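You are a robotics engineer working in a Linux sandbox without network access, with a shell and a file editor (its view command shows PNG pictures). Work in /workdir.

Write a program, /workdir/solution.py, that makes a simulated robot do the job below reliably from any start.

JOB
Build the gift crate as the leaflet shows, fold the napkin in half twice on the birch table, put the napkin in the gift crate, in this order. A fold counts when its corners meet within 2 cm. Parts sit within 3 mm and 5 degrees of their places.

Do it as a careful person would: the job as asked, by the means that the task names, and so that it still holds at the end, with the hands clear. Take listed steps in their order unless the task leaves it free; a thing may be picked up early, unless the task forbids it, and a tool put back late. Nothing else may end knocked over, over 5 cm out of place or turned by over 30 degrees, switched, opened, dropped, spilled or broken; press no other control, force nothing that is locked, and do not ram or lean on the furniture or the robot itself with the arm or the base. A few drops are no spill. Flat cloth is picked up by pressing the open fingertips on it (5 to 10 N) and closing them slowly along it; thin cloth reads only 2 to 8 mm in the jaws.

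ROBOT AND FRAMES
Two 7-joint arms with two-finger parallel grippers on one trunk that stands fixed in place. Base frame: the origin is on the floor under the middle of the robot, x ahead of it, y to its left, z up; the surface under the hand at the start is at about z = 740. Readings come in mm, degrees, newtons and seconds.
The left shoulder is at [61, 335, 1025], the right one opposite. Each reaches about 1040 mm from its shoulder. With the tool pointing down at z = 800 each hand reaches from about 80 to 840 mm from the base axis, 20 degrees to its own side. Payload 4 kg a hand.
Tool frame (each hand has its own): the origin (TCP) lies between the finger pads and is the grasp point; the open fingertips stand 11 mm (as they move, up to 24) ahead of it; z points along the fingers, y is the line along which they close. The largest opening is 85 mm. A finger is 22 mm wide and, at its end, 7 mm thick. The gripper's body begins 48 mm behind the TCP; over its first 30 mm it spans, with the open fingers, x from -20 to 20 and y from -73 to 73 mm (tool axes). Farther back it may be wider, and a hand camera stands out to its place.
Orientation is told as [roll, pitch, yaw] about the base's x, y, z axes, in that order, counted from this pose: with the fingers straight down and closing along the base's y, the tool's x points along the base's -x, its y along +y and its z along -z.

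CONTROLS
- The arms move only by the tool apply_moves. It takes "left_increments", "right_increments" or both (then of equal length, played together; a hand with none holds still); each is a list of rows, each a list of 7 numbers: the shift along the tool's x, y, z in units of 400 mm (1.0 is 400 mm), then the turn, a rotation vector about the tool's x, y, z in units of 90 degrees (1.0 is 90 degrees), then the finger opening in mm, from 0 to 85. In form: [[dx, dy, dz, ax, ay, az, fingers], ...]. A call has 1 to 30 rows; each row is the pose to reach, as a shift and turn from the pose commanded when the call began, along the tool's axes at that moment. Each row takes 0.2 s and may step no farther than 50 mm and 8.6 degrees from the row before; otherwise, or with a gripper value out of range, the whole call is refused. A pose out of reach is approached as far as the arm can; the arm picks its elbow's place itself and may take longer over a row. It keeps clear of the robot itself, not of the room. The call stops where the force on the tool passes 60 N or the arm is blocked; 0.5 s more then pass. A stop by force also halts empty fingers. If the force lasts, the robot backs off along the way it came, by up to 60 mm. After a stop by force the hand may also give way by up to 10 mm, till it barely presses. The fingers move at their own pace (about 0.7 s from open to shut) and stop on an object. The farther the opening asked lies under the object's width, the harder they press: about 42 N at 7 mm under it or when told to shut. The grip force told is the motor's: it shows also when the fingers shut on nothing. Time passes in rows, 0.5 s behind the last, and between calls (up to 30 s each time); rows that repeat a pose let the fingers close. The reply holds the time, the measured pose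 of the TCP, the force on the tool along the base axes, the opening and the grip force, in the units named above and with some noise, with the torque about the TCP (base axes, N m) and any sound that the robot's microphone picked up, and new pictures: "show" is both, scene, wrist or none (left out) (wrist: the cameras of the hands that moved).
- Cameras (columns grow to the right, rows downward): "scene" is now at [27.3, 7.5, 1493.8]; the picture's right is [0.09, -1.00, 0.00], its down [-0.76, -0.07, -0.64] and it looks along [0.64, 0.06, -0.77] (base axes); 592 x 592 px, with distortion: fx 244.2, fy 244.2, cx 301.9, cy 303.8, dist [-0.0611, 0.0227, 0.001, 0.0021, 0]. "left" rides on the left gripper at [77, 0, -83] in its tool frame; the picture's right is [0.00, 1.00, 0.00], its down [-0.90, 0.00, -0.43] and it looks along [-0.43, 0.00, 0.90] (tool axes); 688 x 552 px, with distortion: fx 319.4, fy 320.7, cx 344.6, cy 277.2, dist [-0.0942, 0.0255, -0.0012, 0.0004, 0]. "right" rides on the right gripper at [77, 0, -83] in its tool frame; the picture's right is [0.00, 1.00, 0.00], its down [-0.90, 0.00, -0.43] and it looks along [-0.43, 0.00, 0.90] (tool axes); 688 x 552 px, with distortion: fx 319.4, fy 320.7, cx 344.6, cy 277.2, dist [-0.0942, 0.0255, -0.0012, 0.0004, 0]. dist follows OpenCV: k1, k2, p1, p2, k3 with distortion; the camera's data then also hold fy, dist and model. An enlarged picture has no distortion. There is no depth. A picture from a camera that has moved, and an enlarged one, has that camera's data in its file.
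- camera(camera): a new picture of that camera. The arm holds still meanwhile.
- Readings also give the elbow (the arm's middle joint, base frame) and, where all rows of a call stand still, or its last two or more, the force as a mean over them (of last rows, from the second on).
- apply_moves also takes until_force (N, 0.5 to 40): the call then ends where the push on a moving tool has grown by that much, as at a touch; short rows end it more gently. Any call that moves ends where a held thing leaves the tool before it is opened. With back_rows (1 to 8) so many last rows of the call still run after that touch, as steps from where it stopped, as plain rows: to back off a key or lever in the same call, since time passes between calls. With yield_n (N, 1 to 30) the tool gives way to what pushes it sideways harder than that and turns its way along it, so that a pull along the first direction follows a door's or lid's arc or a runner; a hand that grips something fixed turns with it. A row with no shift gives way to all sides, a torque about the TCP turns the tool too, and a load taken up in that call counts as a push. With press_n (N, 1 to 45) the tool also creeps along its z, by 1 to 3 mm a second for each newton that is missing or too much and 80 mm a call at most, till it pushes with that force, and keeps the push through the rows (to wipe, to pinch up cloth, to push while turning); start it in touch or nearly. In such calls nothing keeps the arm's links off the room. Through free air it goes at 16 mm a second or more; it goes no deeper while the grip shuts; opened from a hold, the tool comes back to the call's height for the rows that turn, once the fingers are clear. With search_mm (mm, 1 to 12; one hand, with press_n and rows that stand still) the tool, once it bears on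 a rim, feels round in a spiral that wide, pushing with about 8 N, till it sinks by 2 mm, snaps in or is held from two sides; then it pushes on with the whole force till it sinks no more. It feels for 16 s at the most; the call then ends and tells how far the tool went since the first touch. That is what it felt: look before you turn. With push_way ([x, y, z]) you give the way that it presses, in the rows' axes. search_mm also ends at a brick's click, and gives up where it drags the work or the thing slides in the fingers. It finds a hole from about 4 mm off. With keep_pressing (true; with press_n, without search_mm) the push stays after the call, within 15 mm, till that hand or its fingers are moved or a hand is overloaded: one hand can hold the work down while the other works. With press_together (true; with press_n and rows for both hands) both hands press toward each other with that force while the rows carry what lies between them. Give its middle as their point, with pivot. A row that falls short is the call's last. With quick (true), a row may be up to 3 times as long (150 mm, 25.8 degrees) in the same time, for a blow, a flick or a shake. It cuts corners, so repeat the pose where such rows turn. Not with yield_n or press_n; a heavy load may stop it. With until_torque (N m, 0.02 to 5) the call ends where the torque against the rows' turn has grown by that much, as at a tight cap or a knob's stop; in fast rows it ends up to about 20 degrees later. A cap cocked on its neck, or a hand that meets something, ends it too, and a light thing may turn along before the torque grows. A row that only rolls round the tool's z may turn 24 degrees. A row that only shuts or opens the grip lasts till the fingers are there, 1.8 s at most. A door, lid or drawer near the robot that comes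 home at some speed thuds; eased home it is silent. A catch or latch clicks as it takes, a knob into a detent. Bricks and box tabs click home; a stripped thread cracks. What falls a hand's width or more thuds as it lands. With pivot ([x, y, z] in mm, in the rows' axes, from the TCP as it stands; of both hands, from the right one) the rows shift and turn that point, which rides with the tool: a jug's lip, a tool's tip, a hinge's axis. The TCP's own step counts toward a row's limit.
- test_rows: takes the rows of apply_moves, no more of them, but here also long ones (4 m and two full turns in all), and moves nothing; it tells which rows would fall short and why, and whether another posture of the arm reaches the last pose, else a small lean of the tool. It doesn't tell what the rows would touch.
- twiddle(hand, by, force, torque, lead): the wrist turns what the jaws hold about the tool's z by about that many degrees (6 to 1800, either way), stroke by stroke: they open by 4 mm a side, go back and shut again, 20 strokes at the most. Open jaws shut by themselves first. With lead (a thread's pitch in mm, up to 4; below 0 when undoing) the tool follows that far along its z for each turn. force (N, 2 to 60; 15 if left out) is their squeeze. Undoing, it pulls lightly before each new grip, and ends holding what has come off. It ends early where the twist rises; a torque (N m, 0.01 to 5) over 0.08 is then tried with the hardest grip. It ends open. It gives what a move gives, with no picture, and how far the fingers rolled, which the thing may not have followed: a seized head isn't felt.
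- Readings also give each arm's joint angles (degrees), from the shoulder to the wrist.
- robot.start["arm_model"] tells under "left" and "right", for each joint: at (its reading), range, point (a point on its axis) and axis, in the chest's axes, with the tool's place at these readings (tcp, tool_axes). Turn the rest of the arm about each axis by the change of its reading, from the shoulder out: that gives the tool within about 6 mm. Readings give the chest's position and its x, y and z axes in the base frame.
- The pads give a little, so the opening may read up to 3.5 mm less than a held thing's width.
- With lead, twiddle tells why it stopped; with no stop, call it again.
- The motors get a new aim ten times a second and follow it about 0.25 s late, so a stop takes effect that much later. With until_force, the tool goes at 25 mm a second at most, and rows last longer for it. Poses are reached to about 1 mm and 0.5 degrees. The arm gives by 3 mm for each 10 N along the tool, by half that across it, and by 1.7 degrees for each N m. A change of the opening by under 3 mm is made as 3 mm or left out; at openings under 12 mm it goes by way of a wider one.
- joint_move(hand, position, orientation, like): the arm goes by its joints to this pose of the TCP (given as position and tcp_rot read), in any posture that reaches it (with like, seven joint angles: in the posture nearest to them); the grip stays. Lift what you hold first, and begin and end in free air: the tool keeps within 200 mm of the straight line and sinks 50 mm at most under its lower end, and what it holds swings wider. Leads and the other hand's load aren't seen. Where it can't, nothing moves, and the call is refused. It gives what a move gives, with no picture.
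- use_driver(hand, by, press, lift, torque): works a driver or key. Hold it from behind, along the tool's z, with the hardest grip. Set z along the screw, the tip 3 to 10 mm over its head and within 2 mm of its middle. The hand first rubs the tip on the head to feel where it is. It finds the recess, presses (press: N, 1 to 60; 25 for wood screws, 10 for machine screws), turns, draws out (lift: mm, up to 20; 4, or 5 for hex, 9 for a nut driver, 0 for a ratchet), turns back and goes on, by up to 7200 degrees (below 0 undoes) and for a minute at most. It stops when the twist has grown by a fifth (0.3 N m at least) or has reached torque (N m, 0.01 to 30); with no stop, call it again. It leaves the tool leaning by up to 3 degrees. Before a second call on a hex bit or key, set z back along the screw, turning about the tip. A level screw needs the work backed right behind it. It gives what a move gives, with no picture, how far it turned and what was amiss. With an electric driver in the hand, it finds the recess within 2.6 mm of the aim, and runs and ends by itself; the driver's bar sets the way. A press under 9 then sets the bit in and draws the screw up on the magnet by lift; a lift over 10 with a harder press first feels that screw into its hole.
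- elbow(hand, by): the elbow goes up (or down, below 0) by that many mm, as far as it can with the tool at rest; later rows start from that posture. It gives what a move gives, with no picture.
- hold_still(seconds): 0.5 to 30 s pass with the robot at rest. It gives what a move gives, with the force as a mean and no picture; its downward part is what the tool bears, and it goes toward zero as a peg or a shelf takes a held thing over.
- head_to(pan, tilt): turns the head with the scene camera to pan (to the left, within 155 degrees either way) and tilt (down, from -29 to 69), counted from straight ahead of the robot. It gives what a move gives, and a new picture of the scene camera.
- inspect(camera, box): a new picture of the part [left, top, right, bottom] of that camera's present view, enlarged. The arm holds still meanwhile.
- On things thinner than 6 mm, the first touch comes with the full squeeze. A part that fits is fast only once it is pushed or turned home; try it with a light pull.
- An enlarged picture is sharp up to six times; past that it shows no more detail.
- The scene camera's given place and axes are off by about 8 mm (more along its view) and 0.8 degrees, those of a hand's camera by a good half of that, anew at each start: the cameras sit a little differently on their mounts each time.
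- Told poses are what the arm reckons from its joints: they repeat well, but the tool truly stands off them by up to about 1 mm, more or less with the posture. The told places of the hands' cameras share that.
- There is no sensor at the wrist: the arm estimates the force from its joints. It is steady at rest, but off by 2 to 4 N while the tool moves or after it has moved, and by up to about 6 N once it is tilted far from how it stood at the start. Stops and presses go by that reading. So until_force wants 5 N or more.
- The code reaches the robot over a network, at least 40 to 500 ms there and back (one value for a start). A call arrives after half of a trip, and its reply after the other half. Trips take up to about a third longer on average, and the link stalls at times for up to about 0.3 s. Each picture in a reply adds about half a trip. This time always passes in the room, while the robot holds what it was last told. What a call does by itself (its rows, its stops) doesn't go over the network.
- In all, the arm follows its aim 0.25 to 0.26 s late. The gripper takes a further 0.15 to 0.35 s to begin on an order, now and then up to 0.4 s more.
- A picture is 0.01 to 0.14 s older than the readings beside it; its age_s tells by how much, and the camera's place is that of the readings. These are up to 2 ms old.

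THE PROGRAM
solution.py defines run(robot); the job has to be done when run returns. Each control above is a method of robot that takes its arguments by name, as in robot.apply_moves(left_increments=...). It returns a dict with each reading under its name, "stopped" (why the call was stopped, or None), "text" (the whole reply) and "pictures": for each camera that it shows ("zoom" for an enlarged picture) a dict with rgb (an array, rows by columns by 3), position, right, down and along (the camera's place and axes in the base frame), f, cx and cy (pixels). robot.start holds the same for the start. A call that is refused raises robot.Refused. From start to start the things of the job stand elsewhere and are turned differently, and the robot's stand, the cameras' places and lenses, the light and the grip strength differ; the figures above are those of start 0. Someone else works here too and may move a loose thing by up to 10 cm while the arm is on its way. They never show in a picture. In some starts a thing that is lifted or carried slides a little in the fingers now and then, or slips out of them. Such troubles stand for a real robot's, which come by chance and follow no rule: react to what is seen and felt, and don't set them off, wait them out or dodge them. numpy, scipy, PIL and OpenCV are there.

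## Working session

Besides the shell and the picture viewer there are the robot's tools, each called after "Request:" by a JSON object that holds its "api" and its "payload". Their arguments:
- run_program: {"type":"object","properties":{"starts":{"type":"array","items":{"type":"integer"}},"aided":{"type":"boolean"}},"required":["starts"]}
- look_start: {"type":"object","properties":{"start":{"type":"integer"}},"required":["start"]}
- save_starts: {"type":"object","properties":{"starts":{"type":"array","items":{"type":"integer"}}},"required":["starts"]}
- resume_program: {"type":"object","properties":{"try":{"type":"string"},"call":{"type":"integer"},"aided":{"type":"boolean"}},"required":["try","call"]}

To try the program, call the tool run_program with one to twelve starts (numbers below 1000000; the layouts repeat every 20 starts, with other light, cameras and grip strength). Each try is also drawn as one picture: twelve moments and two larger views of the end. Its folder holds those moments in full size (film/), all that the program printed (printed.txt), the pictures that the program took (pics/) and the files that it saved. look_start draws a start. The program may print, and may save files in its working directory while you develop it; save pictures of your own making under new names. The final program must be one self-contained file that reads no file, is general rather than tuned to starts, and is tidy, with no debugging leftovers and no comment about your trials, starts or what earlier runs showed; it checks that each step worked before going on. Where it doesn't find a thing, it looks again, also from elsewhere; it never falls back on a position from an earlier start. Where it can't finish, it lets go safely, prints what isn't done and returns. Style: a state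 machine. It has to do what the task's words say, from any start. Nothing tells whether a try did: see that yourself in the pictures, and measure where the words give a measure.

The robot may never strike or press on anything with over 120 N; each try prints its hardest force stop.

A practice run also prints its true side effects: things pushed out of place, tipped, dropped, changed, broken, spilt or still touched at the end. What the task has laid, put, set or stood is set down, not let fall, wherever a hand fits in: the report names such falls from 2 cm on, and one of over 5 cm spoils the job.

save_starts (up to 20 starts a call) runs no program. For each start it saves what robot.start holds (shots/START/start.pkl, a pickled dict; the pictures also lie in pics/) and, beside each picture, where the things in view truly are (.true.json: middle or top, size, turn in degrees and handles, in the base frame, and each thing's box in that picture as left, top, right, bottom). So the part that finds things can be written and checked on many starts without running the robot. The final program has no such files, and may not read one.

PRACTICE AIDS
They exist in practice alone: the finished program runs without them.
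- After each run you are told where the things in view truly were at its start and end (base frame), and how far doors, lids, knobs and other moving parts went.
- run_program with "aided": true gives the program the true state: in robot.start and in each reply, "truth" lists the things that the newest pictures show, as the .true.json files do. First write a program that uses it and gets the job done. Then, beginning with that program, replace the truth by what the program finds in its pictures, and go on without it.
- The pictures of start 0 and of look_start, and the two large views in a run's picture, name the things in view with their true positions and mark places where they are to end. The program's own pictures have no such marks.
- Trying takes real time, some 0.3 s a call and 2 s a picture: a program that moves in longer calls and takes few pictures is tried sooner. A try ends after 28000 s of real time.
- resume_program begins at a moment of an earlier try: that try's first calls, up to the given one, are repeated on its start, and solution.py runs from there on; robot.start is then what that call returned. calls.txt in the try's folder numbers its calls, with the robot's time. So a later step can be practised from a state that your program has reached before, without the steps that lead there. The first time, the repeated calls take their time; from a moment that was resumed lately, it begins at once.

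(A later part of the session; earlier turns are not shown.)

Request:
{"api": "run_program", "payload": {"starts": [403,404,405,407,408,409,410,416,421,426,435,439], "aided": true}}

```text
start 403: the program ran to its end; ended at 798 s after 465 calls; force stops 0; side effects: none; picture: runs/143_start403/film.png
truly, at the start (base frame, mm): gift crate middle [390.0, -134.0, 770.0], turned -84.0 degrees; purple slat middle [248.0, -418.0, 752.0], turned -90.0 degrees; purple slat middle [284.0, -420.0, 752.0], turned -90.0 degrees; orange slat middle [461.0, -418.0, 752.0], turned -90.0 degrees; orange slat middle [497.0, -420.0, 752.0], turned -90.0 degrees; purple slat middle [319.0, -422.0, 752.0], turned -90.0 degrees; purple slat middle [355.0, -418.0, 752.0], turned -90.0 degrees; orange slat middle [532.0, -422.0, 752.0], turned -90.0 degrees; orange slat middle [685.0, -450.0, 744.0], turned -71.0 degrees; purple slat middle [390.0, -420.0, 752.0], turned -90.0 degrees; purple slat middle [426.0, -422.0, 752.0], turned -90.0 degrees; napkin middle [671.0, 365.0, 759.0], its own corners [[601.0, 462.0, 745.0], [586.0, 281.0, 756.0], [739.0, 264.0, 745.0], [760.0, 444.0, 745.0]], 30% lying open; birch table top [498.0, 0.0, 740.0], turned -90.0 degrees; gift crate top [390.0, -134.0, 751.0], turned -84.0 degrees; slat board middle [408.0, -420.0, 744.0], turned -90.0 degrees; crate leaflet middle [649.0, -48.0, 873.0], turned -90.0 degrees
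truly, at the end (base frame, mm): gift crate middle [391.0, -134.0, 770.0], turned -84.0 degrees; purple slat middle [288.0, -145.0, 791.0], turned 96.0 degrees; purple slat middle [494.0, -123.0, 791.0], turned 96.0 degrees; orange slat middle [381.0, -30.0, 764.0], turned -174.0 degrees; orange slat middle [401.0, -237.0, 764.0], turned -174.0 degrees; purple slat middle [494.0, -123.0, 773.0], turned -84.0 degrees; purple slat middle [287.0, -144.0, 773.0], turned -84.0 degrees; orange slat middle [380.0, -30.0, 782.0], turned -174.0 degrees; orange slat middle [402.0, -237.0, 782.0], turned -174.0 degrees; purple slat middle [495.0, -123.0, 755.0], turned -84.0 degrees; purple slat middle [288.0, -144.0, 755.0], turned -84.0 degrees; napkin middle [392.0, -122.0, 755.0], its own corners [[463.0, -38.0, 754.0], [464.0, -36.0, 755.0], [450.0, -41.0, 763.0], [455.0, -35.0, 752.0]], 26% lying open; birch table top [498.0, 0.0, 740.0], turned -90.0 degrees; gift crate top [391.0, -134.0, 751.0], turned -84.0 degrees; crate leaflet middle [649.0, -48.0, 873.0], turned -90.0 degrees; slat board middle [408.0, -420.0, 744.0], turned -90.0 degrees
The crate is built and the folded napkin lies in it.

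start 404: the program ran to its end; ended at 841 s after 483 calls; force stops 0; side effects: none; picture: runs/143_start404/film.png
truly, at the start (base frame, mm): gift crate middle [381.0, -112.0, 770.0], turned -106.0 degrees; purple slat middle [248.0, -418.0, 752.0], turned -90.0 degrees; purple slat middle [284.0, -420.0, 752.0], turned -90.0 degrees; orange slat middle [461.0, -418.0, 752.0], turned -90.0 degrees; orange slat middle [497.0, -420.0, 752.0], turned -90.0 degrees; purple slat middle [319.0, -422.0, 752.0], turned -90.0 degrees; purple slat middle [355.0, -418.0, 752.0], turned -90.0 degrees; orange slat middle [532.0, -422.0, 752.0], turned -90.0 degrees; orange slat middle [673.0, -349.0, 749.0], turned -20.0 degrees; purple slat middle [390.0, -420.0, 752.0], turned -90.0 degrees; purple slat middle [426.0, -422.0, 752.0], turned -90.0 degrees; napkin middle [589.0, 286.0, 759.0], its own corners [[514.0, 380.0, 745.0], [508.0, 198.0, 756.0], [662.0, 188.0, 745.0], [674.0, 370.0, 745.0]], 30% lying open; birch table top [498.0, 0.0, 740.0], turned -90.0 degrees; gift crate top [381.0, -112.0, 751.0], turned -106.0 degrees; slat board middle [408.0, -420.0, 744.0], turned -90.0 degrees; crate leaflet middle [676.0, -49.0, 873.0], turned -89.0 degrees
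truly, at the end (base frame, mm): gift crate middle [381.0, -112.0, 770.0], turned -106.0 degrees; purple slat middle [281.0, -83.0, 791.0], turned 74.0 degrees; purple slat middle [482.0, -140.0, 791.0], turned 74.0 degrees; orange slat middle [410.0, -12.0, 764.0], turned 164.0 degrees; orange slat middle [352.0, -212.0, 764.0], turned 164.0 degrees; purple slat middle [282.0, -83.0, 773.0], turned -106.0 degrees; purple slat middle [481.0, -140.0, 773.0], turned -106.0 degrees; orange slat middle [410.0, -11.0, 782.0], turned 164.0 degrees; orange slat middle [353.0, -211.0, 782.0], turned 164.0 degrees; purple slat middle [482.0, -140.0, 755.0], turned -106.0 degrees; purple slat middle [282.0, -83.0, 755.0], turned -106.0 degrees; napkin middle [385.0, -103.0, 754.0], its own corners [[484.0, -49.0, 755.0], [482.0, -52.0, 756.0], [471.0, -50.0, 756.0], [477.0, -49.0, 752.0]], 26% lying open; birch table top [498.0, 0.0, 740.0], turned -90.0 degrees; gift crate top [381.0, -112.0, 751.0], turned -106.0 degrees; slat board middle [408.0, -420.0, 744.0], turned -90.0 degrees; crate leaflet middle [676.0, -49.0, 873.0], turned -89.0 degrees
The crate is built and the folded napkin lies in it.

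start 405: the program ran to its end; ended at 850 s after 492 calls; force stops 0; side effects: none; picture: runs/143_start405/film.png
truly, at the start (base frame, mm): gift crate middle [404.0, -109.0, 770.0], turned -85.0 degrees; purple slat middle [240.0, -425.0, 752.0], turned -89.0 degrees; purple slat middle [276.0, -426.0, 752.0], turned -89.0 degrees; orange slat middle [453.0, -419.0, 752.0], turned -89.0 degrees; orange slat middle [514.0, -470.0, 752.0], turned -94.0 degrees; purple slat middle [312.0, -427.0, 752.0], turned -89.0 degrees; purple slat middle [347.0, -422.0, 752.0], turned -89.0 degrees; orange slat middle [696.0, -446.0, 744.0], turned -106.0 degrees; orange slat middle [560.0, -417.0, 752.0], turned -89.0 degrees; purple slat middle [382.0, -423.0, 752.0], turned -89.0 degrees; purple slat middle [418.0, -424.0, 752.0], turned -89.0 degrees; napkin middle [629.0, 319.0, 759.0], its own corners [[518.0, 365.0, 745.0], [600.0, 203.0, 756.0], [740.0, 269.0, 745.0], [662.0, 433.0, 745.0]], 30% lying open; birch table top [498.0, 0.0, 740.0], turned -90.0 degrees; gift crate top [404.0, -109.0, 751.0], turned -85.0 degrees; crate leaflet middle [654.0, -57.0, 873.0], turned -88.0 degrees; slat board middle [400.0, -423.0, 744.0], turned -89.0 degrees
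truly, at the end (base frame, mm): gift crate middle [405.0, -109.0, 770.0], turned -85.0 degrees; purple slat middle [301.0, -118.0, 791.0], turned 95.0 degrees; purple slat middle [509.0, -100.0, 791.0], turned 95.0 degrees; orange slat middle [396.0, -6.0, 764.0], turned -175.0 degrees; orange slat middle [414.0, -213.0, 764.0], turned -175.0 degrees; purple slat middle [508.0, -100.0, 773.0], turned -85.0 degrees; purple slat middle [301.0, -119.0, 773.0], turned -85.0 degrees; orange slat middle [415.0, -213.0, 782.0], turned -174.0 degrees; orange slat middle [395.0, -5.0, 782.0], turned -175.0 degrees; purple slat middle [508.0, -100.0, 755.0], turned -85.0 degrees; purple slat middle [301.0, -118.0, 755.0], turned -85.0 degrees; napkin middle [413.0, -99.0, 759.0], its own corners [[471.0, -7.0, 754.0], [472.0, -15.0, 755.0], [461.0, -18.0, 758.0], [465.0, -12.0, 752.0]], 22% lying open; birch table top [498.0, 0.0, 740.0], turned -90.0 degrees; gift crate top [405.0, -109.0, 751.0], turned -85.0 degrees; crate leaflet middle [654.0, -57.0, 873.0], turned -88.0 degrees; slat board middle [400.0, -423.0, 744.0], turned -89.0 degrees
The crate is built and the folded napkin lies in it.

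start 407: the program ran to its end; ended at 1504 s after 783 calls; force stops 0; side effects: none; picture: runs/143_start407/film.png
truly, at the start (base frame, mm): gift crate middle [413.0, -169.0, 770.0], turned -100.0 degrees; purple slat middle [248.0, -468.0, 752.0], turned -90.0 degrees; purple slat middle [284.0, -470.0, 752.0], turned -90.0 degrees; orange slat middle [461.0, -468.0, 752.0], turned -90.0 degrees; orange slat middle [497.0, -470.0, 752.0], turned -90.0 degrees; purple slat middle [324.0, -441.0, 752.0], turned 91.0 degrees; purple slat middle [355.0, -468.0, 752.0], turned -90.0 degrees; orange slat middle [698.0, -494.0, 744.0], turned 104.0 degrees; orange slat middle [541.0, -529.0, 752.0], turned 93.0 degrees; purple slat middle [390.0, -470.0, 752.0], turned -90.0 degrees; purple slat middle [426.0, -472.0, 752.0], turned -90.0 degrees; napkin middle [675.0, 279.0, 759.0], its own corners [[600.0, 372.0, 745.0], [594.0, 191.0, 756.0], [748.0, 181.0, 745.0], [759.0, 362.0, 745.0]], 30% lying open; birch table top [498.0, -50.0, 740.0], turned -90.0 degrees; gift crate top [413.0, -169.0, 751.0], turned -100.0 degrees; slat board middle [408.0, -470.0, 744.0], turned -90.0 degrees; crate leaflet middle [667.0, -97.0, 873.0], turned -91.0 degrees
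truly, at the end (base frame, mm): gift crate middle [412.0, -169.0, 770.0], turned -100.0 degrees; purple slat middle [310.0, -150.0, 791.0], turned -100.0 degrees; purple slat middle [514.0, -188.0, 791.0], turned 80.0 degrees; orange slat middle [393.0, -272.0, 764.0], turned 170.0 degrees; purple slat middle [310.0, -150.0, 773.0], turned 80.0 degrees; purple slat middle [515.0, -188.0, 773.0], turned -100.0 degrees; orange slat middle [393.0, -271.0, 782.0], turned -11.0 degrees; orange slat middle [431.0, -67.0, 782.0], turned -10.0 degrees; purple slat middle [310.0, -151.0, 755.0], turned -100.0 degrees; purple slat middle [515.0, -188.0, 755.0], turned -100.0 degrees; napkin middle [483.0, 283.0, 744.0], its own corners [[380.0, 410.0, 741.0], [374.0, 371.0, 743.0], [489.0, 84.0, 744.0], [403.0, 330.0, 741.0]], 45% lying open; birch table top [498.0, -50.0, 740.0], turned -90.0 degrees; gift crate top [412.0, -169.0, 751.0], turned -100.0 degrees; slat board middle [408.0, -470.0, 744.0], turned -90.0 degrees; napkin tray middle [676.0, 278.0, 748.0], turned -91.0 degrees
Not finished: spread_near keeps failing; the crate is built and the napkin is folded once.

start 408: the program ran to its end; ended at 849 s after 496 calls; force stops 0; side effects: none; picture: runs/143_start408/film.png
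truly, at the start (base frame, mm): gift crate middle [404.0, -46.0, 770.0], turned -92.0 degrees; purple slat middle [237.0, -272.0, 752.0], turned 94.0 degrees; purple slat middle [284.0, -320.0, 752.0], turned -90.0 degrees; orange slat middle [461.0, -318.0, 752.0], turned -90.0 degrees; orange slat middle [497.0, -320.0, 752.0], turned -90.0 degrees; purple slat middle [319.0, -322.0, 752.0], turned -90.0 degrees; purple slat middle [355.0, -318.0, 752.0], turned -90.0 degrees; orange slat middle [532.0, -322.0, 752.0], turned -90.0 degrees; orange slat middle [707.0, -320.0, 744.0], turned -62.0 degrees; purple slat middle [390.0, -320.0, 752.0], turned -90.0 degrees; purple slat middle [426.0, -322.0, 752.0], turned -90.0 degrees; napkin middle [657.0, 411.0, 759.0], its own corners [[565.0, 490.0, 745.0], [593.0, 310.0, 756.0], [746.0, 329.0, 745.0], [724.0, 509.0, 745.0]], 30% lying open; birch table top [498.0, 100.0, 740.0], turned -90.0 degrees; gift crate top [404.0, -46.0, 751.0], turned -92.0 degrees; slat board middle [408.0, -320.0, 744.0], turned -90.0 degrees; crate leaflet middle [666.0, 60.0, 873.0], turned -91.0 degrees
truly, at the end (base frame, mm): gift crate middle [404.0, -46.0, 770.0], turned -92.0 degrees; purple slat middle [301.0, -41.0, 791.0], turned -92.0 degrees; purple slat middle [508.0, -50.0, 791.0], turned 87.0 degrees; orange slat middle [409.0, 58.0, 764.0], turned 178.0 degrees; orange slat middle [400.0, -149.0, 764.0], turned 177.0 degrees; purple slat middle [300.0, -42.0, 773.0], turned -93.0 degrees; purple slat middle [508.0, -50.0, 773.0], turned -92.0 degrees; orange slat middle [408.0, 58.0, 782.0], turned 178.0 degrees; orange slat middle [400.0, -149.0, 782.0], turned 177.0 degrees; purple slat middle [509.0, -49.0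, 755.0], turned -92.0 degrees; purple slat middle [300.0, -42.0, 755.0], turned -92.0 degrees; napkin middle [408.0, -37.0, 755.0], its own corners [[489.0, 33.0, 753.0], [491.0, 30.0, 753.0], [485.0, 28.0, 761.0], [488.0, 39.0, 752.0]], 27% lying open; birch table top [498.0, 100.0, 740.0], turned -90.0 degrees; gift crate top [404.0, -46.0, 751.0], turned -92.0 degrees; crate leaflet middle [666.0, 60.0, 873.0], turned -91.0 degrees; slat board middle [408.0, -320.0, 744.0], turned -90.0 degrees
The crate is built and the folded napkin lies in it.

start 409: the program ran to its end; ended at 762 s after 483 calls; force stops 0; side effects: none; picture: runs/143_start409/film.png
truly, at the start (base frame, mm): gift crate middle [464.0, -179.0, 770.0], turned -96.0 degrees; purple slat middle [292.0, -474.0, 752.0], turned -88.0 degrees; purple slat middle [327.0, -475.0, 752.0], turned -88.0 degrees; orange slat middle [504.0, -467.0, 752.0], turned -88.0 degrees; orange slat middle [540.0, -468.0, 752.0], turned -88.0 degrees; purple slat middle [363.0, -476.0, 752.0], turned -88.0 degrees; purple slat middle [398.0, -471.0, 752.0], turned -88.0 degrees; orange slat middle [576.0, -469.0, 752.0], turned -88.0 degrees; orange slat middle [742.0, -466.0, 744.0], turned -65.0 degrees; purple slat middle [434.0, -471.0, 752.0], turned -88.0 degrees; purple slat middle [469.0, -472.0, 752.0], turned -88.0 degrees; napkin middle [674.0, 353.0, 759.0], its own corners [[627.0, 463.0, 745.0], [572.0, 290.0, 756.0], [718.0, 239.0, 745.0], [778.0, 410.0, 745.0]], 30% lying open; birch table top [548.0, -50.0, 740.0], turned -90.0 degrees; gift crate top [464.0, -179.0, 751.0], turned -96.0 degrees; slat board middle [451.0, -471.0, 744.0], turned -88.0 degrees;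 crate leaflet middle [718.0, -94.0, 873.0], turned -90.0 degrees
truly, at the end (base frame, mm): gift crate middle [464.0, -178.0, 770.0], turned -96.0 degrees; purple slat middle [361.0, -168.0, 791.0], turned -96.0 degrees; purple slat middle [567.0, -189.0, 791.0], turned -96.0 degrees; orange slat middle [475.0, -75.0, 764.0], turned 175.0 degrees; orange slat middle [454.0, -281.0, 764.0], turned 174.0 degrees; purple slat middle [361.0, -167.0, 773.0], turned -96.0 degrees; purple slat middle [568.0, -189.0, 773.0], turned -96.0 degrees; orange slat middle [475.0, -74.0, 782.0], turned 174.0 degrees; orange slat middle [454.0, -282.0, 782.0], turned 174.0 degrees; purple slat middle [361.0, -168.0, 755.0], turned -96.0 degrees; purple slat middle [568.0, -189.0, 755.0], turned -96.0 degrees; napkin middle [470.0, -165.0, 755.0], its own corners [[550.0, -91.0, 755.0], [558.0, -96.0, 756.0], [548.0, -99.0, 757.0], [546.0, -94.0, 754.0]], 27% lying open; birch table top [548.0, -50.0, 740.0], turned -90.0 degrees; gift crate top [464.0, -178.0, 751.0], turned -96.0 degrees; crate leaflet middle [718.0, -94.0, 873.0], turned -90.0 degrees; slat board middle [451.0, -471.0, 744.0], turned -88.0 degrees
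The crate is built and the folded napkin lies in it.

start 410: the program ran to its end; ended at 740 s after 464 calls; force stops 0; side effects: none; picture: runs/143_start410/film.png
truly, at the start (base frame, mm): gift crate middle [420.0, -177.0, 770.0], turned -98.0 degrees; purple slat middle [248.0, -468.0, 752.0], turned -90.0 degrees; purple slat middle [284.0, -470.0, 752.0], turned -90.0 degrees; orange slat middle [461.0, -468.0, 752.0], turned -90.0 degrees; orange slat middle [497.0, -470.0, 752.0], turned -90.0 degrees; purple slat middle [319.0, -472.0, 752.0], turned -90.0 degrees; purple slat middle [355.0, -468.0, 752.0], turned -90.0 degrees; orange slat middle [532.0, -472.0, 752.0], turned -90.0 degrees; orange slat middle [664.0, -395.0, 749.0], turned -158.0 degrees; purple slat middle [390.0, -470.0, 752.0], turned -90.0 degrees; purple slat middle [426.0, -472.0, 752.0], turned -90.0 degrees; napkin middle [659.0, 278.0, 759.0], its own corners [[610.0, 387.0, 745.0], [558.0, 213.0, 756.0], [705.0, 165.0, 745.0], [762.0, 337.0, 745.0]], 30% lying open; birch table top [498.0, -50.0, 740.0], turned -90.0 degrees; gift crate top [420.0, -177.0, 751.0], turned -98.0 degrees; crate leaflet middle [675.0, -98.0, 873.0], turned -89.0 degrees; slat board middle [408.0, -470.0, 744.0], turned -90.0 degrees
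truly, at the end (base frame, mm): gift crate middle [420.0, -177.0, 770.0], turned -98.0 degrees; purple slat middle [317.0, -162.0, 791.0], turned 82.0 degrees; purple slat middle [523.0, -190.0, 791.0], turned -98.0 degrees; orange slat middle [434.0, -73.0, 764.0], turned 172.0 degrees; orange slat middle [406.0, -279.0, 764.0], turned 172.0 degrees; purple slat middle [317.0, -162.0, 773.0], turned -98.0 degrees; purple slat middle [523.0, -190.0, 773.0], turned -98.0 degrees; orange slat middle [433.0, -73.0, 782.0], turned 172.0 degrees; orange slat middle [406.0, -279.0, 782.0], turned 172.0 degrees; purple slat middle [317.0, -162.0, 755.0], turned -98.0 degrees; purple slat middle [523.0, -191.0, 755.0], turned -98.0 degrees; napkin middle [422.0, -167.0, 754.0], its own corners [[507.0, -93.0, 753.0], [511.0, -101.0, 754.0], [502.0, -103.0, 761.0], [501.0, -96.0, 752.0]], 27% lying open; birch table top [498.0, -50.0, 740.0], turned -90.0 degrees; gift crate top [420.0, -177.0, 751.0], turned -98.0 degrees; crate leaflet middle [675.0, -98.0, 873.0], turned -89.0 degrees; slat board middle [408.0, -470.0, 744.0], turned -90.0 degrees
The crate is built and the folded napkin lies in it.

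start 416: the program ran to its end; ended at 752 s after 451 calls; force stops 0; side effects: none; picture: runs/143_start416/film.png
truly, at the start (base frame, mm): gift crate middle [396.0, -196.0, 770.0], turned -86.0 degrees; purple slat middle [248.0, -468.0, 752.0], turned -90.0 degrees; purple slat middle [284.0, -470.0, 752.0], turned -90.0 degrees; orange slat middle [461.0, -468.0, 752.0], turned -90.0 degrees; orange slat middle [497.0, -470.0, 752.0], turned -90.0 degrees; purple slat middle [319.0, -472.0, 752.0], turned -90.0 degrees; purple slat middle [355.0, -468.0, 752.0], turned -90.0 degrees; orange slat middle [532.0, -472.0, 752.0], turned -90.0 degrees; orange slat middle [643.0, -469.0, 749.0], turned 128.0 degrees; purple slat middle [390.0, -470.0, 752.0], turned -90.0 degrees; purple slat middle [426.0, -472.0, 752.0], turned -90.0 degrees; napkin middle [638.0, 325.0, 759.0], its own corners [[566.0, 421.0, 745.0], [554.0, 240.0, 756.0], [708.0, 225.0, 745.0], [725.0, 406.0, 745.0]], 30% lying open; birch table top [498.0, -50.0, 740.0], turned -90.0 degrees; gift crate top [396.0, -196.0, 751.0], turned -86.0 degrees; crate leaflet middle [657.0, -97.0, 873.0], turned -94.0 degrees; slat board middle [408.0, -470.0, 744.0], turned -90.0 degrees
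truly, at the end (base frame, mm): gift crate middle [396.0, -196.0, 770.0], turned -86.0 degrees; purple slat middle [293.0, -203.0, 791.0], turned 94.0 degrees; purple slat middle [500.0, -187.0, 791.0], turned -85.0 degrees; orange slat middle [389.0, -92.0, 764.0], turned -176.0 degrees; orange slat middle [404.0, -300.0, 764.0], turned -176.0 degrees; purple slat middle [293.0, -204.0, 773.0], turned -86.0 degrees; purple slat middle [500.0, -187.0, 773.0], turned -86.0 degrees; orange slat middle [388.0, -93.0, 782.0], turned -176.0 degrees; orange slat middle [405.0, -299.0, 782.0], turned 4.0 degrees; purple slat middle [500.0, -188.0, 755.0], turned -85.0 degrees; purple slat middle [292.0, -204.0, 755.0], turned -85.0 degrees; napkin middle [399.0, -187.0, 754.0], its own corners [[478.0, -105.0, 753.0], [471.0, -105.0, 754.0], [463.0, -109.0, 759.0], [468.0, -105.0, 752.0]], 26% lying open; birch table top [498.0, -50.0, 740.0], turned -90.0 degrees; gift crate top [396.0, -196.0, 751.0], turned -86.0 degrees; crate leaflet middle [657.0, -97.0, 873.0], turned -94.0 degrees; slat board middle [408.0, -470.0, 744.0], turned -90.0 degrees
The crate is built and the folded napkin lies in it.

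start 421: the program ran to its end; ended at 750 s after 489 calls; force stops 0; side effects: none; picture: runs/143_start421/film.png
truly, at the start (base frame, mm): gift crate middle [400.0, -20.0, 770.0], turned -73.0 degrees; purple slat middle [218.0, -189.0, 744.0], turned -89.0 degrees; purple slat middle [284.0, -320.0, 752.0], turned -90.0 degrees; orange slat middle [461.0, -318.0, 752.0], turned -90.0 degrees; orange slat middle [497.0, -320.0, 752.0], turned -90.0 degrees; purple slat middle [319.0, -322.0, 752.0], turned -90.0 degrees; purple slat middle [355.0, -318.0, 752.0], turned -90.0 degrees; orange slat middle [636.0, -317.0, 744.0], turned -90.0 degrees; orange slat middle [568.0, -318.0, 752.0], turned -90.0 degrees; purple slat middle [390.0, -320.0, 752.0], turned -90.0 degrees; purple slat middle [426.0, -322.0, 752.0], turned -90.0 degrees; napkin middle [614.0, 462.0, 759.0], its own corners [[556.0, 567.0, 745.0], [519.0, 389.0, 756.0], [669.0, 353.0, 745.0], [712.0, 530.0, 745.0]], 30% lying open; birch table top [498.0, 100.0, 740.0], turned -90.0 degrees; gift crate top [400.0, -20.0, 751.0], turned -73.0 degrees; crate leaflet middle [669.0, 36.0, 873.0], turned -91.0 degrees; slat board middle [408.0, -320.0, 744.0], turned -90.0 degrees
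truly, at the end (base frame, mm): gift crate middle [400.0, -20.0, 770.0], turned -73.0 degrees; purple slat middle [499.0, 10.0, 791.0], turned 107.0 degrees; purple slat middle [300.0, -51.0, 791.0], turned 107.0 degrees; orange slat middle [369.0, 79.0, 764.0], turned -163.0 degrees; orange slat middle [430.0, -120.0, 764.0], turned -163.0 degrees; purple slat middle [300.0, -51.0, 773.0], turned -73.0 degrees; purple slat middle [499.0, 10.0, 773.0], turned -73.0 degrees; orange slat middle [431.0, -120.0, 782.0], turned -163.0 degrees; orange slat middle [369.0, 79.0, 782.0], turned -163.0 degrees; purple slat middle [300.0, -51.0, 755.0], turned -73.0 degrees; purple slat middle [499.0, 10.0, 755.0], turned -73.0 degrees; napkin middle [406.0, -5.0, 757.0], its own corners [[452.0, 93.0, 753.0], [454.0, 87.0, 755.0], [449.0, 82.0, 756.0], [449.0, 91.0, 752.0]], 25% lying open; gift crate top [400.0, -20.0, 751.0], turned -73.0 degrees; crate leaflet middle [669.0, 36.0, 873.0], turned -91.0 degrees; slat board middle [408.0, -320.0, 744.0], turned -90.0 degrees
The crate is built and the folded napkin lies in it.

start 426: the program ran to its end; ended at 828 s after 516 calls; force stops 0; side effects: none; picture: runs/143_start426/film.png
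truly, at the start (base frame, mm): gift crate middle [388.0, -170.0, 770.0], turned -110.0 degrees; purple slat middle [224.0, -502.0, 744.0], turned 88.0 degrees; purple slat middle [284.0, -470.0, 752.0], turned -90.0 degrees; orange slat middle [461.0, -468.0, 752.0], turned -90.0 degrees; orange slat middle [497.0, -470.0, 752.0], turned -90.0 degrees; purple slat middle [319.0, -472.0, 752.0], turned -90.0 degrees; purple slat middle [355.0, -468.0, 752.0], turned -90.0 degrees; orange slat middle [532.0, -472.0, 752.0], turned -90.0 degrees; orange slat middle [700.0, -472.0, 744.0], turned 117.0 degrees; purple slat middle [390.0, -470.0, 752.0], turned -90.0 degrees; purple slat middle [426.0, -472.0, 752.0], turned -90.0 degrees; napkin middle [656.0, 244.0, 759.0], its own corners [[577.0, 334.0, 745.0], [578.0, 152.0, 756.0], [732.0, 149.0, 745.0], [737.0, 330.0, 745.0]], 30% lying open; birch table top [498.0, -50.0, 740.0], turned -90.0 degrees; gift crate top [388.0, -170.0, 751.0], turned -110.0 degrees; slat board middle [408.0, -470.0, 744.0], turned -90.0 degrees; crate leaflet middle [677.0, -93.0, 873.0], turned -89.0 degrees
truly, at the end (base frame, mm): gift crate middle [388.0, -171.0, 770.0], turned -110.0 degrees; purple slat middle [290.0, -135.0, 791.0], turned -110.0 degrees; purple slat middle [486.0, -205.0, 791.0], turned -110.0 degrees; orange slat middle [423.0, -73.0, 764.0], turned 160.0 degrees; orange slat middle [353.0, -268.0, 764.0], turned 160.0 degrees; purple slat middle [486.0, -206.0, 773.0], turned -110.0 degrees; purple slat middle [291.0, -136.0, 773.0], turned -110.0 degrees; orange slat middle [423.0, -72.0, 782.0], turned 160.0 degrees; orange slat middle [353.0, -269.0, 782.0], turned -20.0 degrees; purple slat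 middle [486.0, -206.0, 755.0], turned -110.0 degrees; purple slat middle [290.0, -136.0, 755.0], turned -110.0 degrees; napkin middle [397.0, -166.0, 754.0], its own corners [[499.0, -117.0, 754.0], [496.0, -118.0, 755.0], [481.0, -114.0, 762.0], [489.0, -113.0, 752.0]], 26% lying open; birch table top [498.0, -50.0, 740.0], turned -90.0 degrees; gift crate top [388.0, -171.0, 751.0], turned -110.0 degrees; slat board middle [408.0, -470.0, 744.0], turned -90.0 degrees; crate leaflet middle [677.0, -93.0, 873.0], turned -89.0 degrees
The crate is built and the folded napkin lies in it.

start 435: the program ran to its end; ended at 748 s after 465 calls; force stops 0; side effects: none; picture: runs/143_start435/film.png
truly, at the start (base frame, mm): gift crate middle [433.0, -24.0, 770.0], turned -87.0 degrees; purple slat middle [302.0, -312.0, 752.0], turned -93.0 degrees; purple slat middle [337.0, -316.0, 752.0], turned -93.0 degrees; orange slat middle [514.0, -323.0, 752.0], turned -93.0 degrees; orange slat middle [550.0, -326.0, 752.0], turned -93.0 degrees; purple slat middle [372.0, -320.0, 752.0], turned -93.0 degrees; purple slat middle [408.0, -317.0, 752.0], turned -93.0 degrees; orange slat middle [585.0, -330.0, 752.0], turned -93.0 degrees; orange slat middle [655.0, -403.0, 749.0], turned -78.0 degrees; purple slat middle [443.0, -321.0, 752.0], turned -93.0 degrees; purple slat middle [479.0, -325.0, 752.0], turned -93.0 degrees; napkin middle [700.0, 444.0, 759.0], its own corners [[596.0, 503.0, 745.0], [657.0, 332.0, 756.0], [804.0, 379.0, 745.0], [748.0, 552.0, 745.0]], 30% lying open; birch table top [548.0, 100.0, 740.0], turned -90.0 degrees; gift crate top [433.0, -24.0, 751.0], turned -87.0 degrees; slat board middle [461.0, -322.0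, 744.0], turned -93.0 degrees; crate leaflet middle [726.0, 44.0, 873.0], turned -91.0 degrees
truly, at the end (base frame, mm): gift crate middle [433.0, -24.0, 770.0], turned -86.0 degrees; purple slat middle [330.0, -30.0, 791.0], turned -86.0 degrees; purple slat middle [537.0, -18.0, 791.0], turned -87.0 degrees; orange slat middle [426.0, 79.0, 764.0], turned -177.0 degrees; orange slat middle [439.0, -127.0, 764.0], turned -176.0 degrees; purple slat middle [537.0, -17.0, 773.0], turned -87.0 degrees; purple slat middle [329.0, -31.0, 773.0], turned -86.0 degrees; orange slat middle [427.0, 79.0, 782.0], turned -176.0 degrees; orange slat middle [439.0, -128.0, 782.0], turned -177.0 degrees; purple slat middle [537.0, -18.0, 755.0], turned -87.0 degrees; purple slat middle [329.0, -30.0, 755.0], turned -86.0 degrees; napkin middle [435.0, -13.0, 754.0], its own corners [[502.0, 72.0, 753.0], [509.0, 69.0, 753.0], [502.0, 63.0, 760.0], [498.0, 72.0, 752.0]], 26% lying open; birch table top [548.0, 100.0, 740.0], turned -90.0 degrees; gift crate top [433.0, -24.0, 751.0], turned -86.0 degrees; crate leaflet middle [726.0, 44.0, 873.0], turned -91.0 degrees; slat board middle [461.0, -322.0, 744.0], turned -93.0 degrees
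The crate is built and the folded napkin lies in it.

start 439: the program ran to its end; ended at 810 s after 453 calls; force stops 0; side effects: none; picture: runs/143_start439/film.png
truly, at the start (base frame, mm): gift crate middle [451.0, -59.0, 770.0], turned -77.0 degrees; purple slat middle [298.0, -368.0, 752.0], turned -90.0 degrees; purple slat middle [334.0, -370.0, 752.0], turned -90.0 degrees; orange slat middle [511.0, -368.0, 752.0], turned -90.0 degrees; orange slat middle [547.0, -370.0, 752.0], turned -90.0 degrees; purple slat middle [369.0, -372.0, 752.0], turned -90.0 degrees; purple slat middle [405.0, -368.0, 752.0], turned -90.0 degrees; orange slat middle [739.0, -352.0, 744.0], turned 67.0 degrees; orange slat middle [602.0, -467.0, 752.0], turned 78.0 degrees; purple slat middle [440.0, -370.0, 752.0], turned -90.0 degrees; purple slat middle [476.0, -372.0, 752.0], turned -90.0 degrees; napkin middle [723.0, 342.0, 759.0], its own corners [[662.0, 445.0, 745.0], [630.0, 266.0, 756.0], [782.0, 235.0, 745.0], [819.0, 413.0, 745.0]], 30% lying open; birch table top [548.0, 50.0, 740.0], turned -90.0 degrees; gift crate top [451.0, -59.0, 751.0], turned -77.0 degrees; crate leaflet middle [713.0, -3.0, 873.0], turned -87.0 degrees; slat board middle [458.0, -370.0, 744.0], turned -90.0 degrees
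truly, at the end (base frame, mm): gift crate middle [451.0, -60.0, 770.0], turned -76.0 degrees; purple slat middle [350.0, -85.0, 791.0], turned 104.0 degrees; purple slat middle [552.0, -35.0, 791.0], turned -76.0 degrees; orange slat middle [426.0, 41.0, 764.0], turned -166.0 degrees; orange slat middle [476.0, -161.0, 764.0], turned -166.0 degrees; purple slat middle [350.0, -85.0, 773.0], turned -76.0 degrees; purple slat middle [552.0, -35.0, 773.0], turned -76.0 degrees; orange slat middle [476.0, -160.0, 782.0], turned 14.0 degrees; orange slat middle [426.0, 41.0, 782.0], turned 14.0 degrees; purple slat middle [552.0, -34.0, 755.0], turned -76.0 degrees; purple slat middle [350.0, -85.0, 755.0], turned -76.0 degrees; napkin middle [453.0, -46.0, 754.0], its own corners [[507.0, 52.0, 753.0], [510.0, 48.0, 754.0], [505.0, 42.0, 755.0], [503.0, 47.0, 752.0]], 27% lying open; birch table top [548.0, 50.0, 740.0], turned -90.0 degrees; gift crate top [451.0, -60.0, 751.0], turned -76.0 degrees; crate leaflet middle [713.0, -3.0, 873.0], turned -87.0 degrees; slat board middle [458.0, -370.0, 744.0], turned -90.0 degrees
The crate is built and the folded napkin lies in it.
```

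```bash
cd /workdir; bash dev/seq 143
```

```text
403 .........r|N w2.9 |OK all=28 all=16 all=17 all=17 
404 ........rr|N w3.3 |OK all=14 all=12 all=14 all=13 
405 ........rr|N w4.8 |OK all=19 all=14 all=18 all=15 
407 .........r|N w9.6 w2.4 w8.7 lay_quarter smooth_quarter slide_to_edge take_stock spread_near spread_far pinch_middle spread_near spread_far pinch_middle spread_near spread_far pinch_middle spread_near spread_far pinch_middle spread_near spread_far pinch_middle spread_near spread_far pinch_middle spread_near spread_far pinch_middle TROUBLE spread_near keeps failing all=340 all=340 all=331 all=344 
408 ........rr|N w3.6 |OK all=17 all=11 all=16 all=15 
409 .choose inspect take aim thread aim thread seat check .choose inspect take aim SLIP recover check search survey .......|N w3.7 |OK all=13 all=12 all=12 all=12 
410 ..........|N w9.2 w4.8 |OK all=24 all=10 all=19 all=14 
416 ..........|N w3.9 |OK all=20 all=17 all=19 all=17 
421 ........rr|N w3.1 |OK all=17 all=11 all=12 all=12 
426 ........choose inspect take check search survey .choose inspect take inspect take inspect take regrip inspect take aim thread seat check |N w3.1 |OK all=19 all=17 all=19 all=20 
435 ..........|N w4.5 |OK all=14 all=11 all=20 all=13 
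439 ..........|N w9.9 w4.8 |OK all=11 all=9 all=11 all=10 
```

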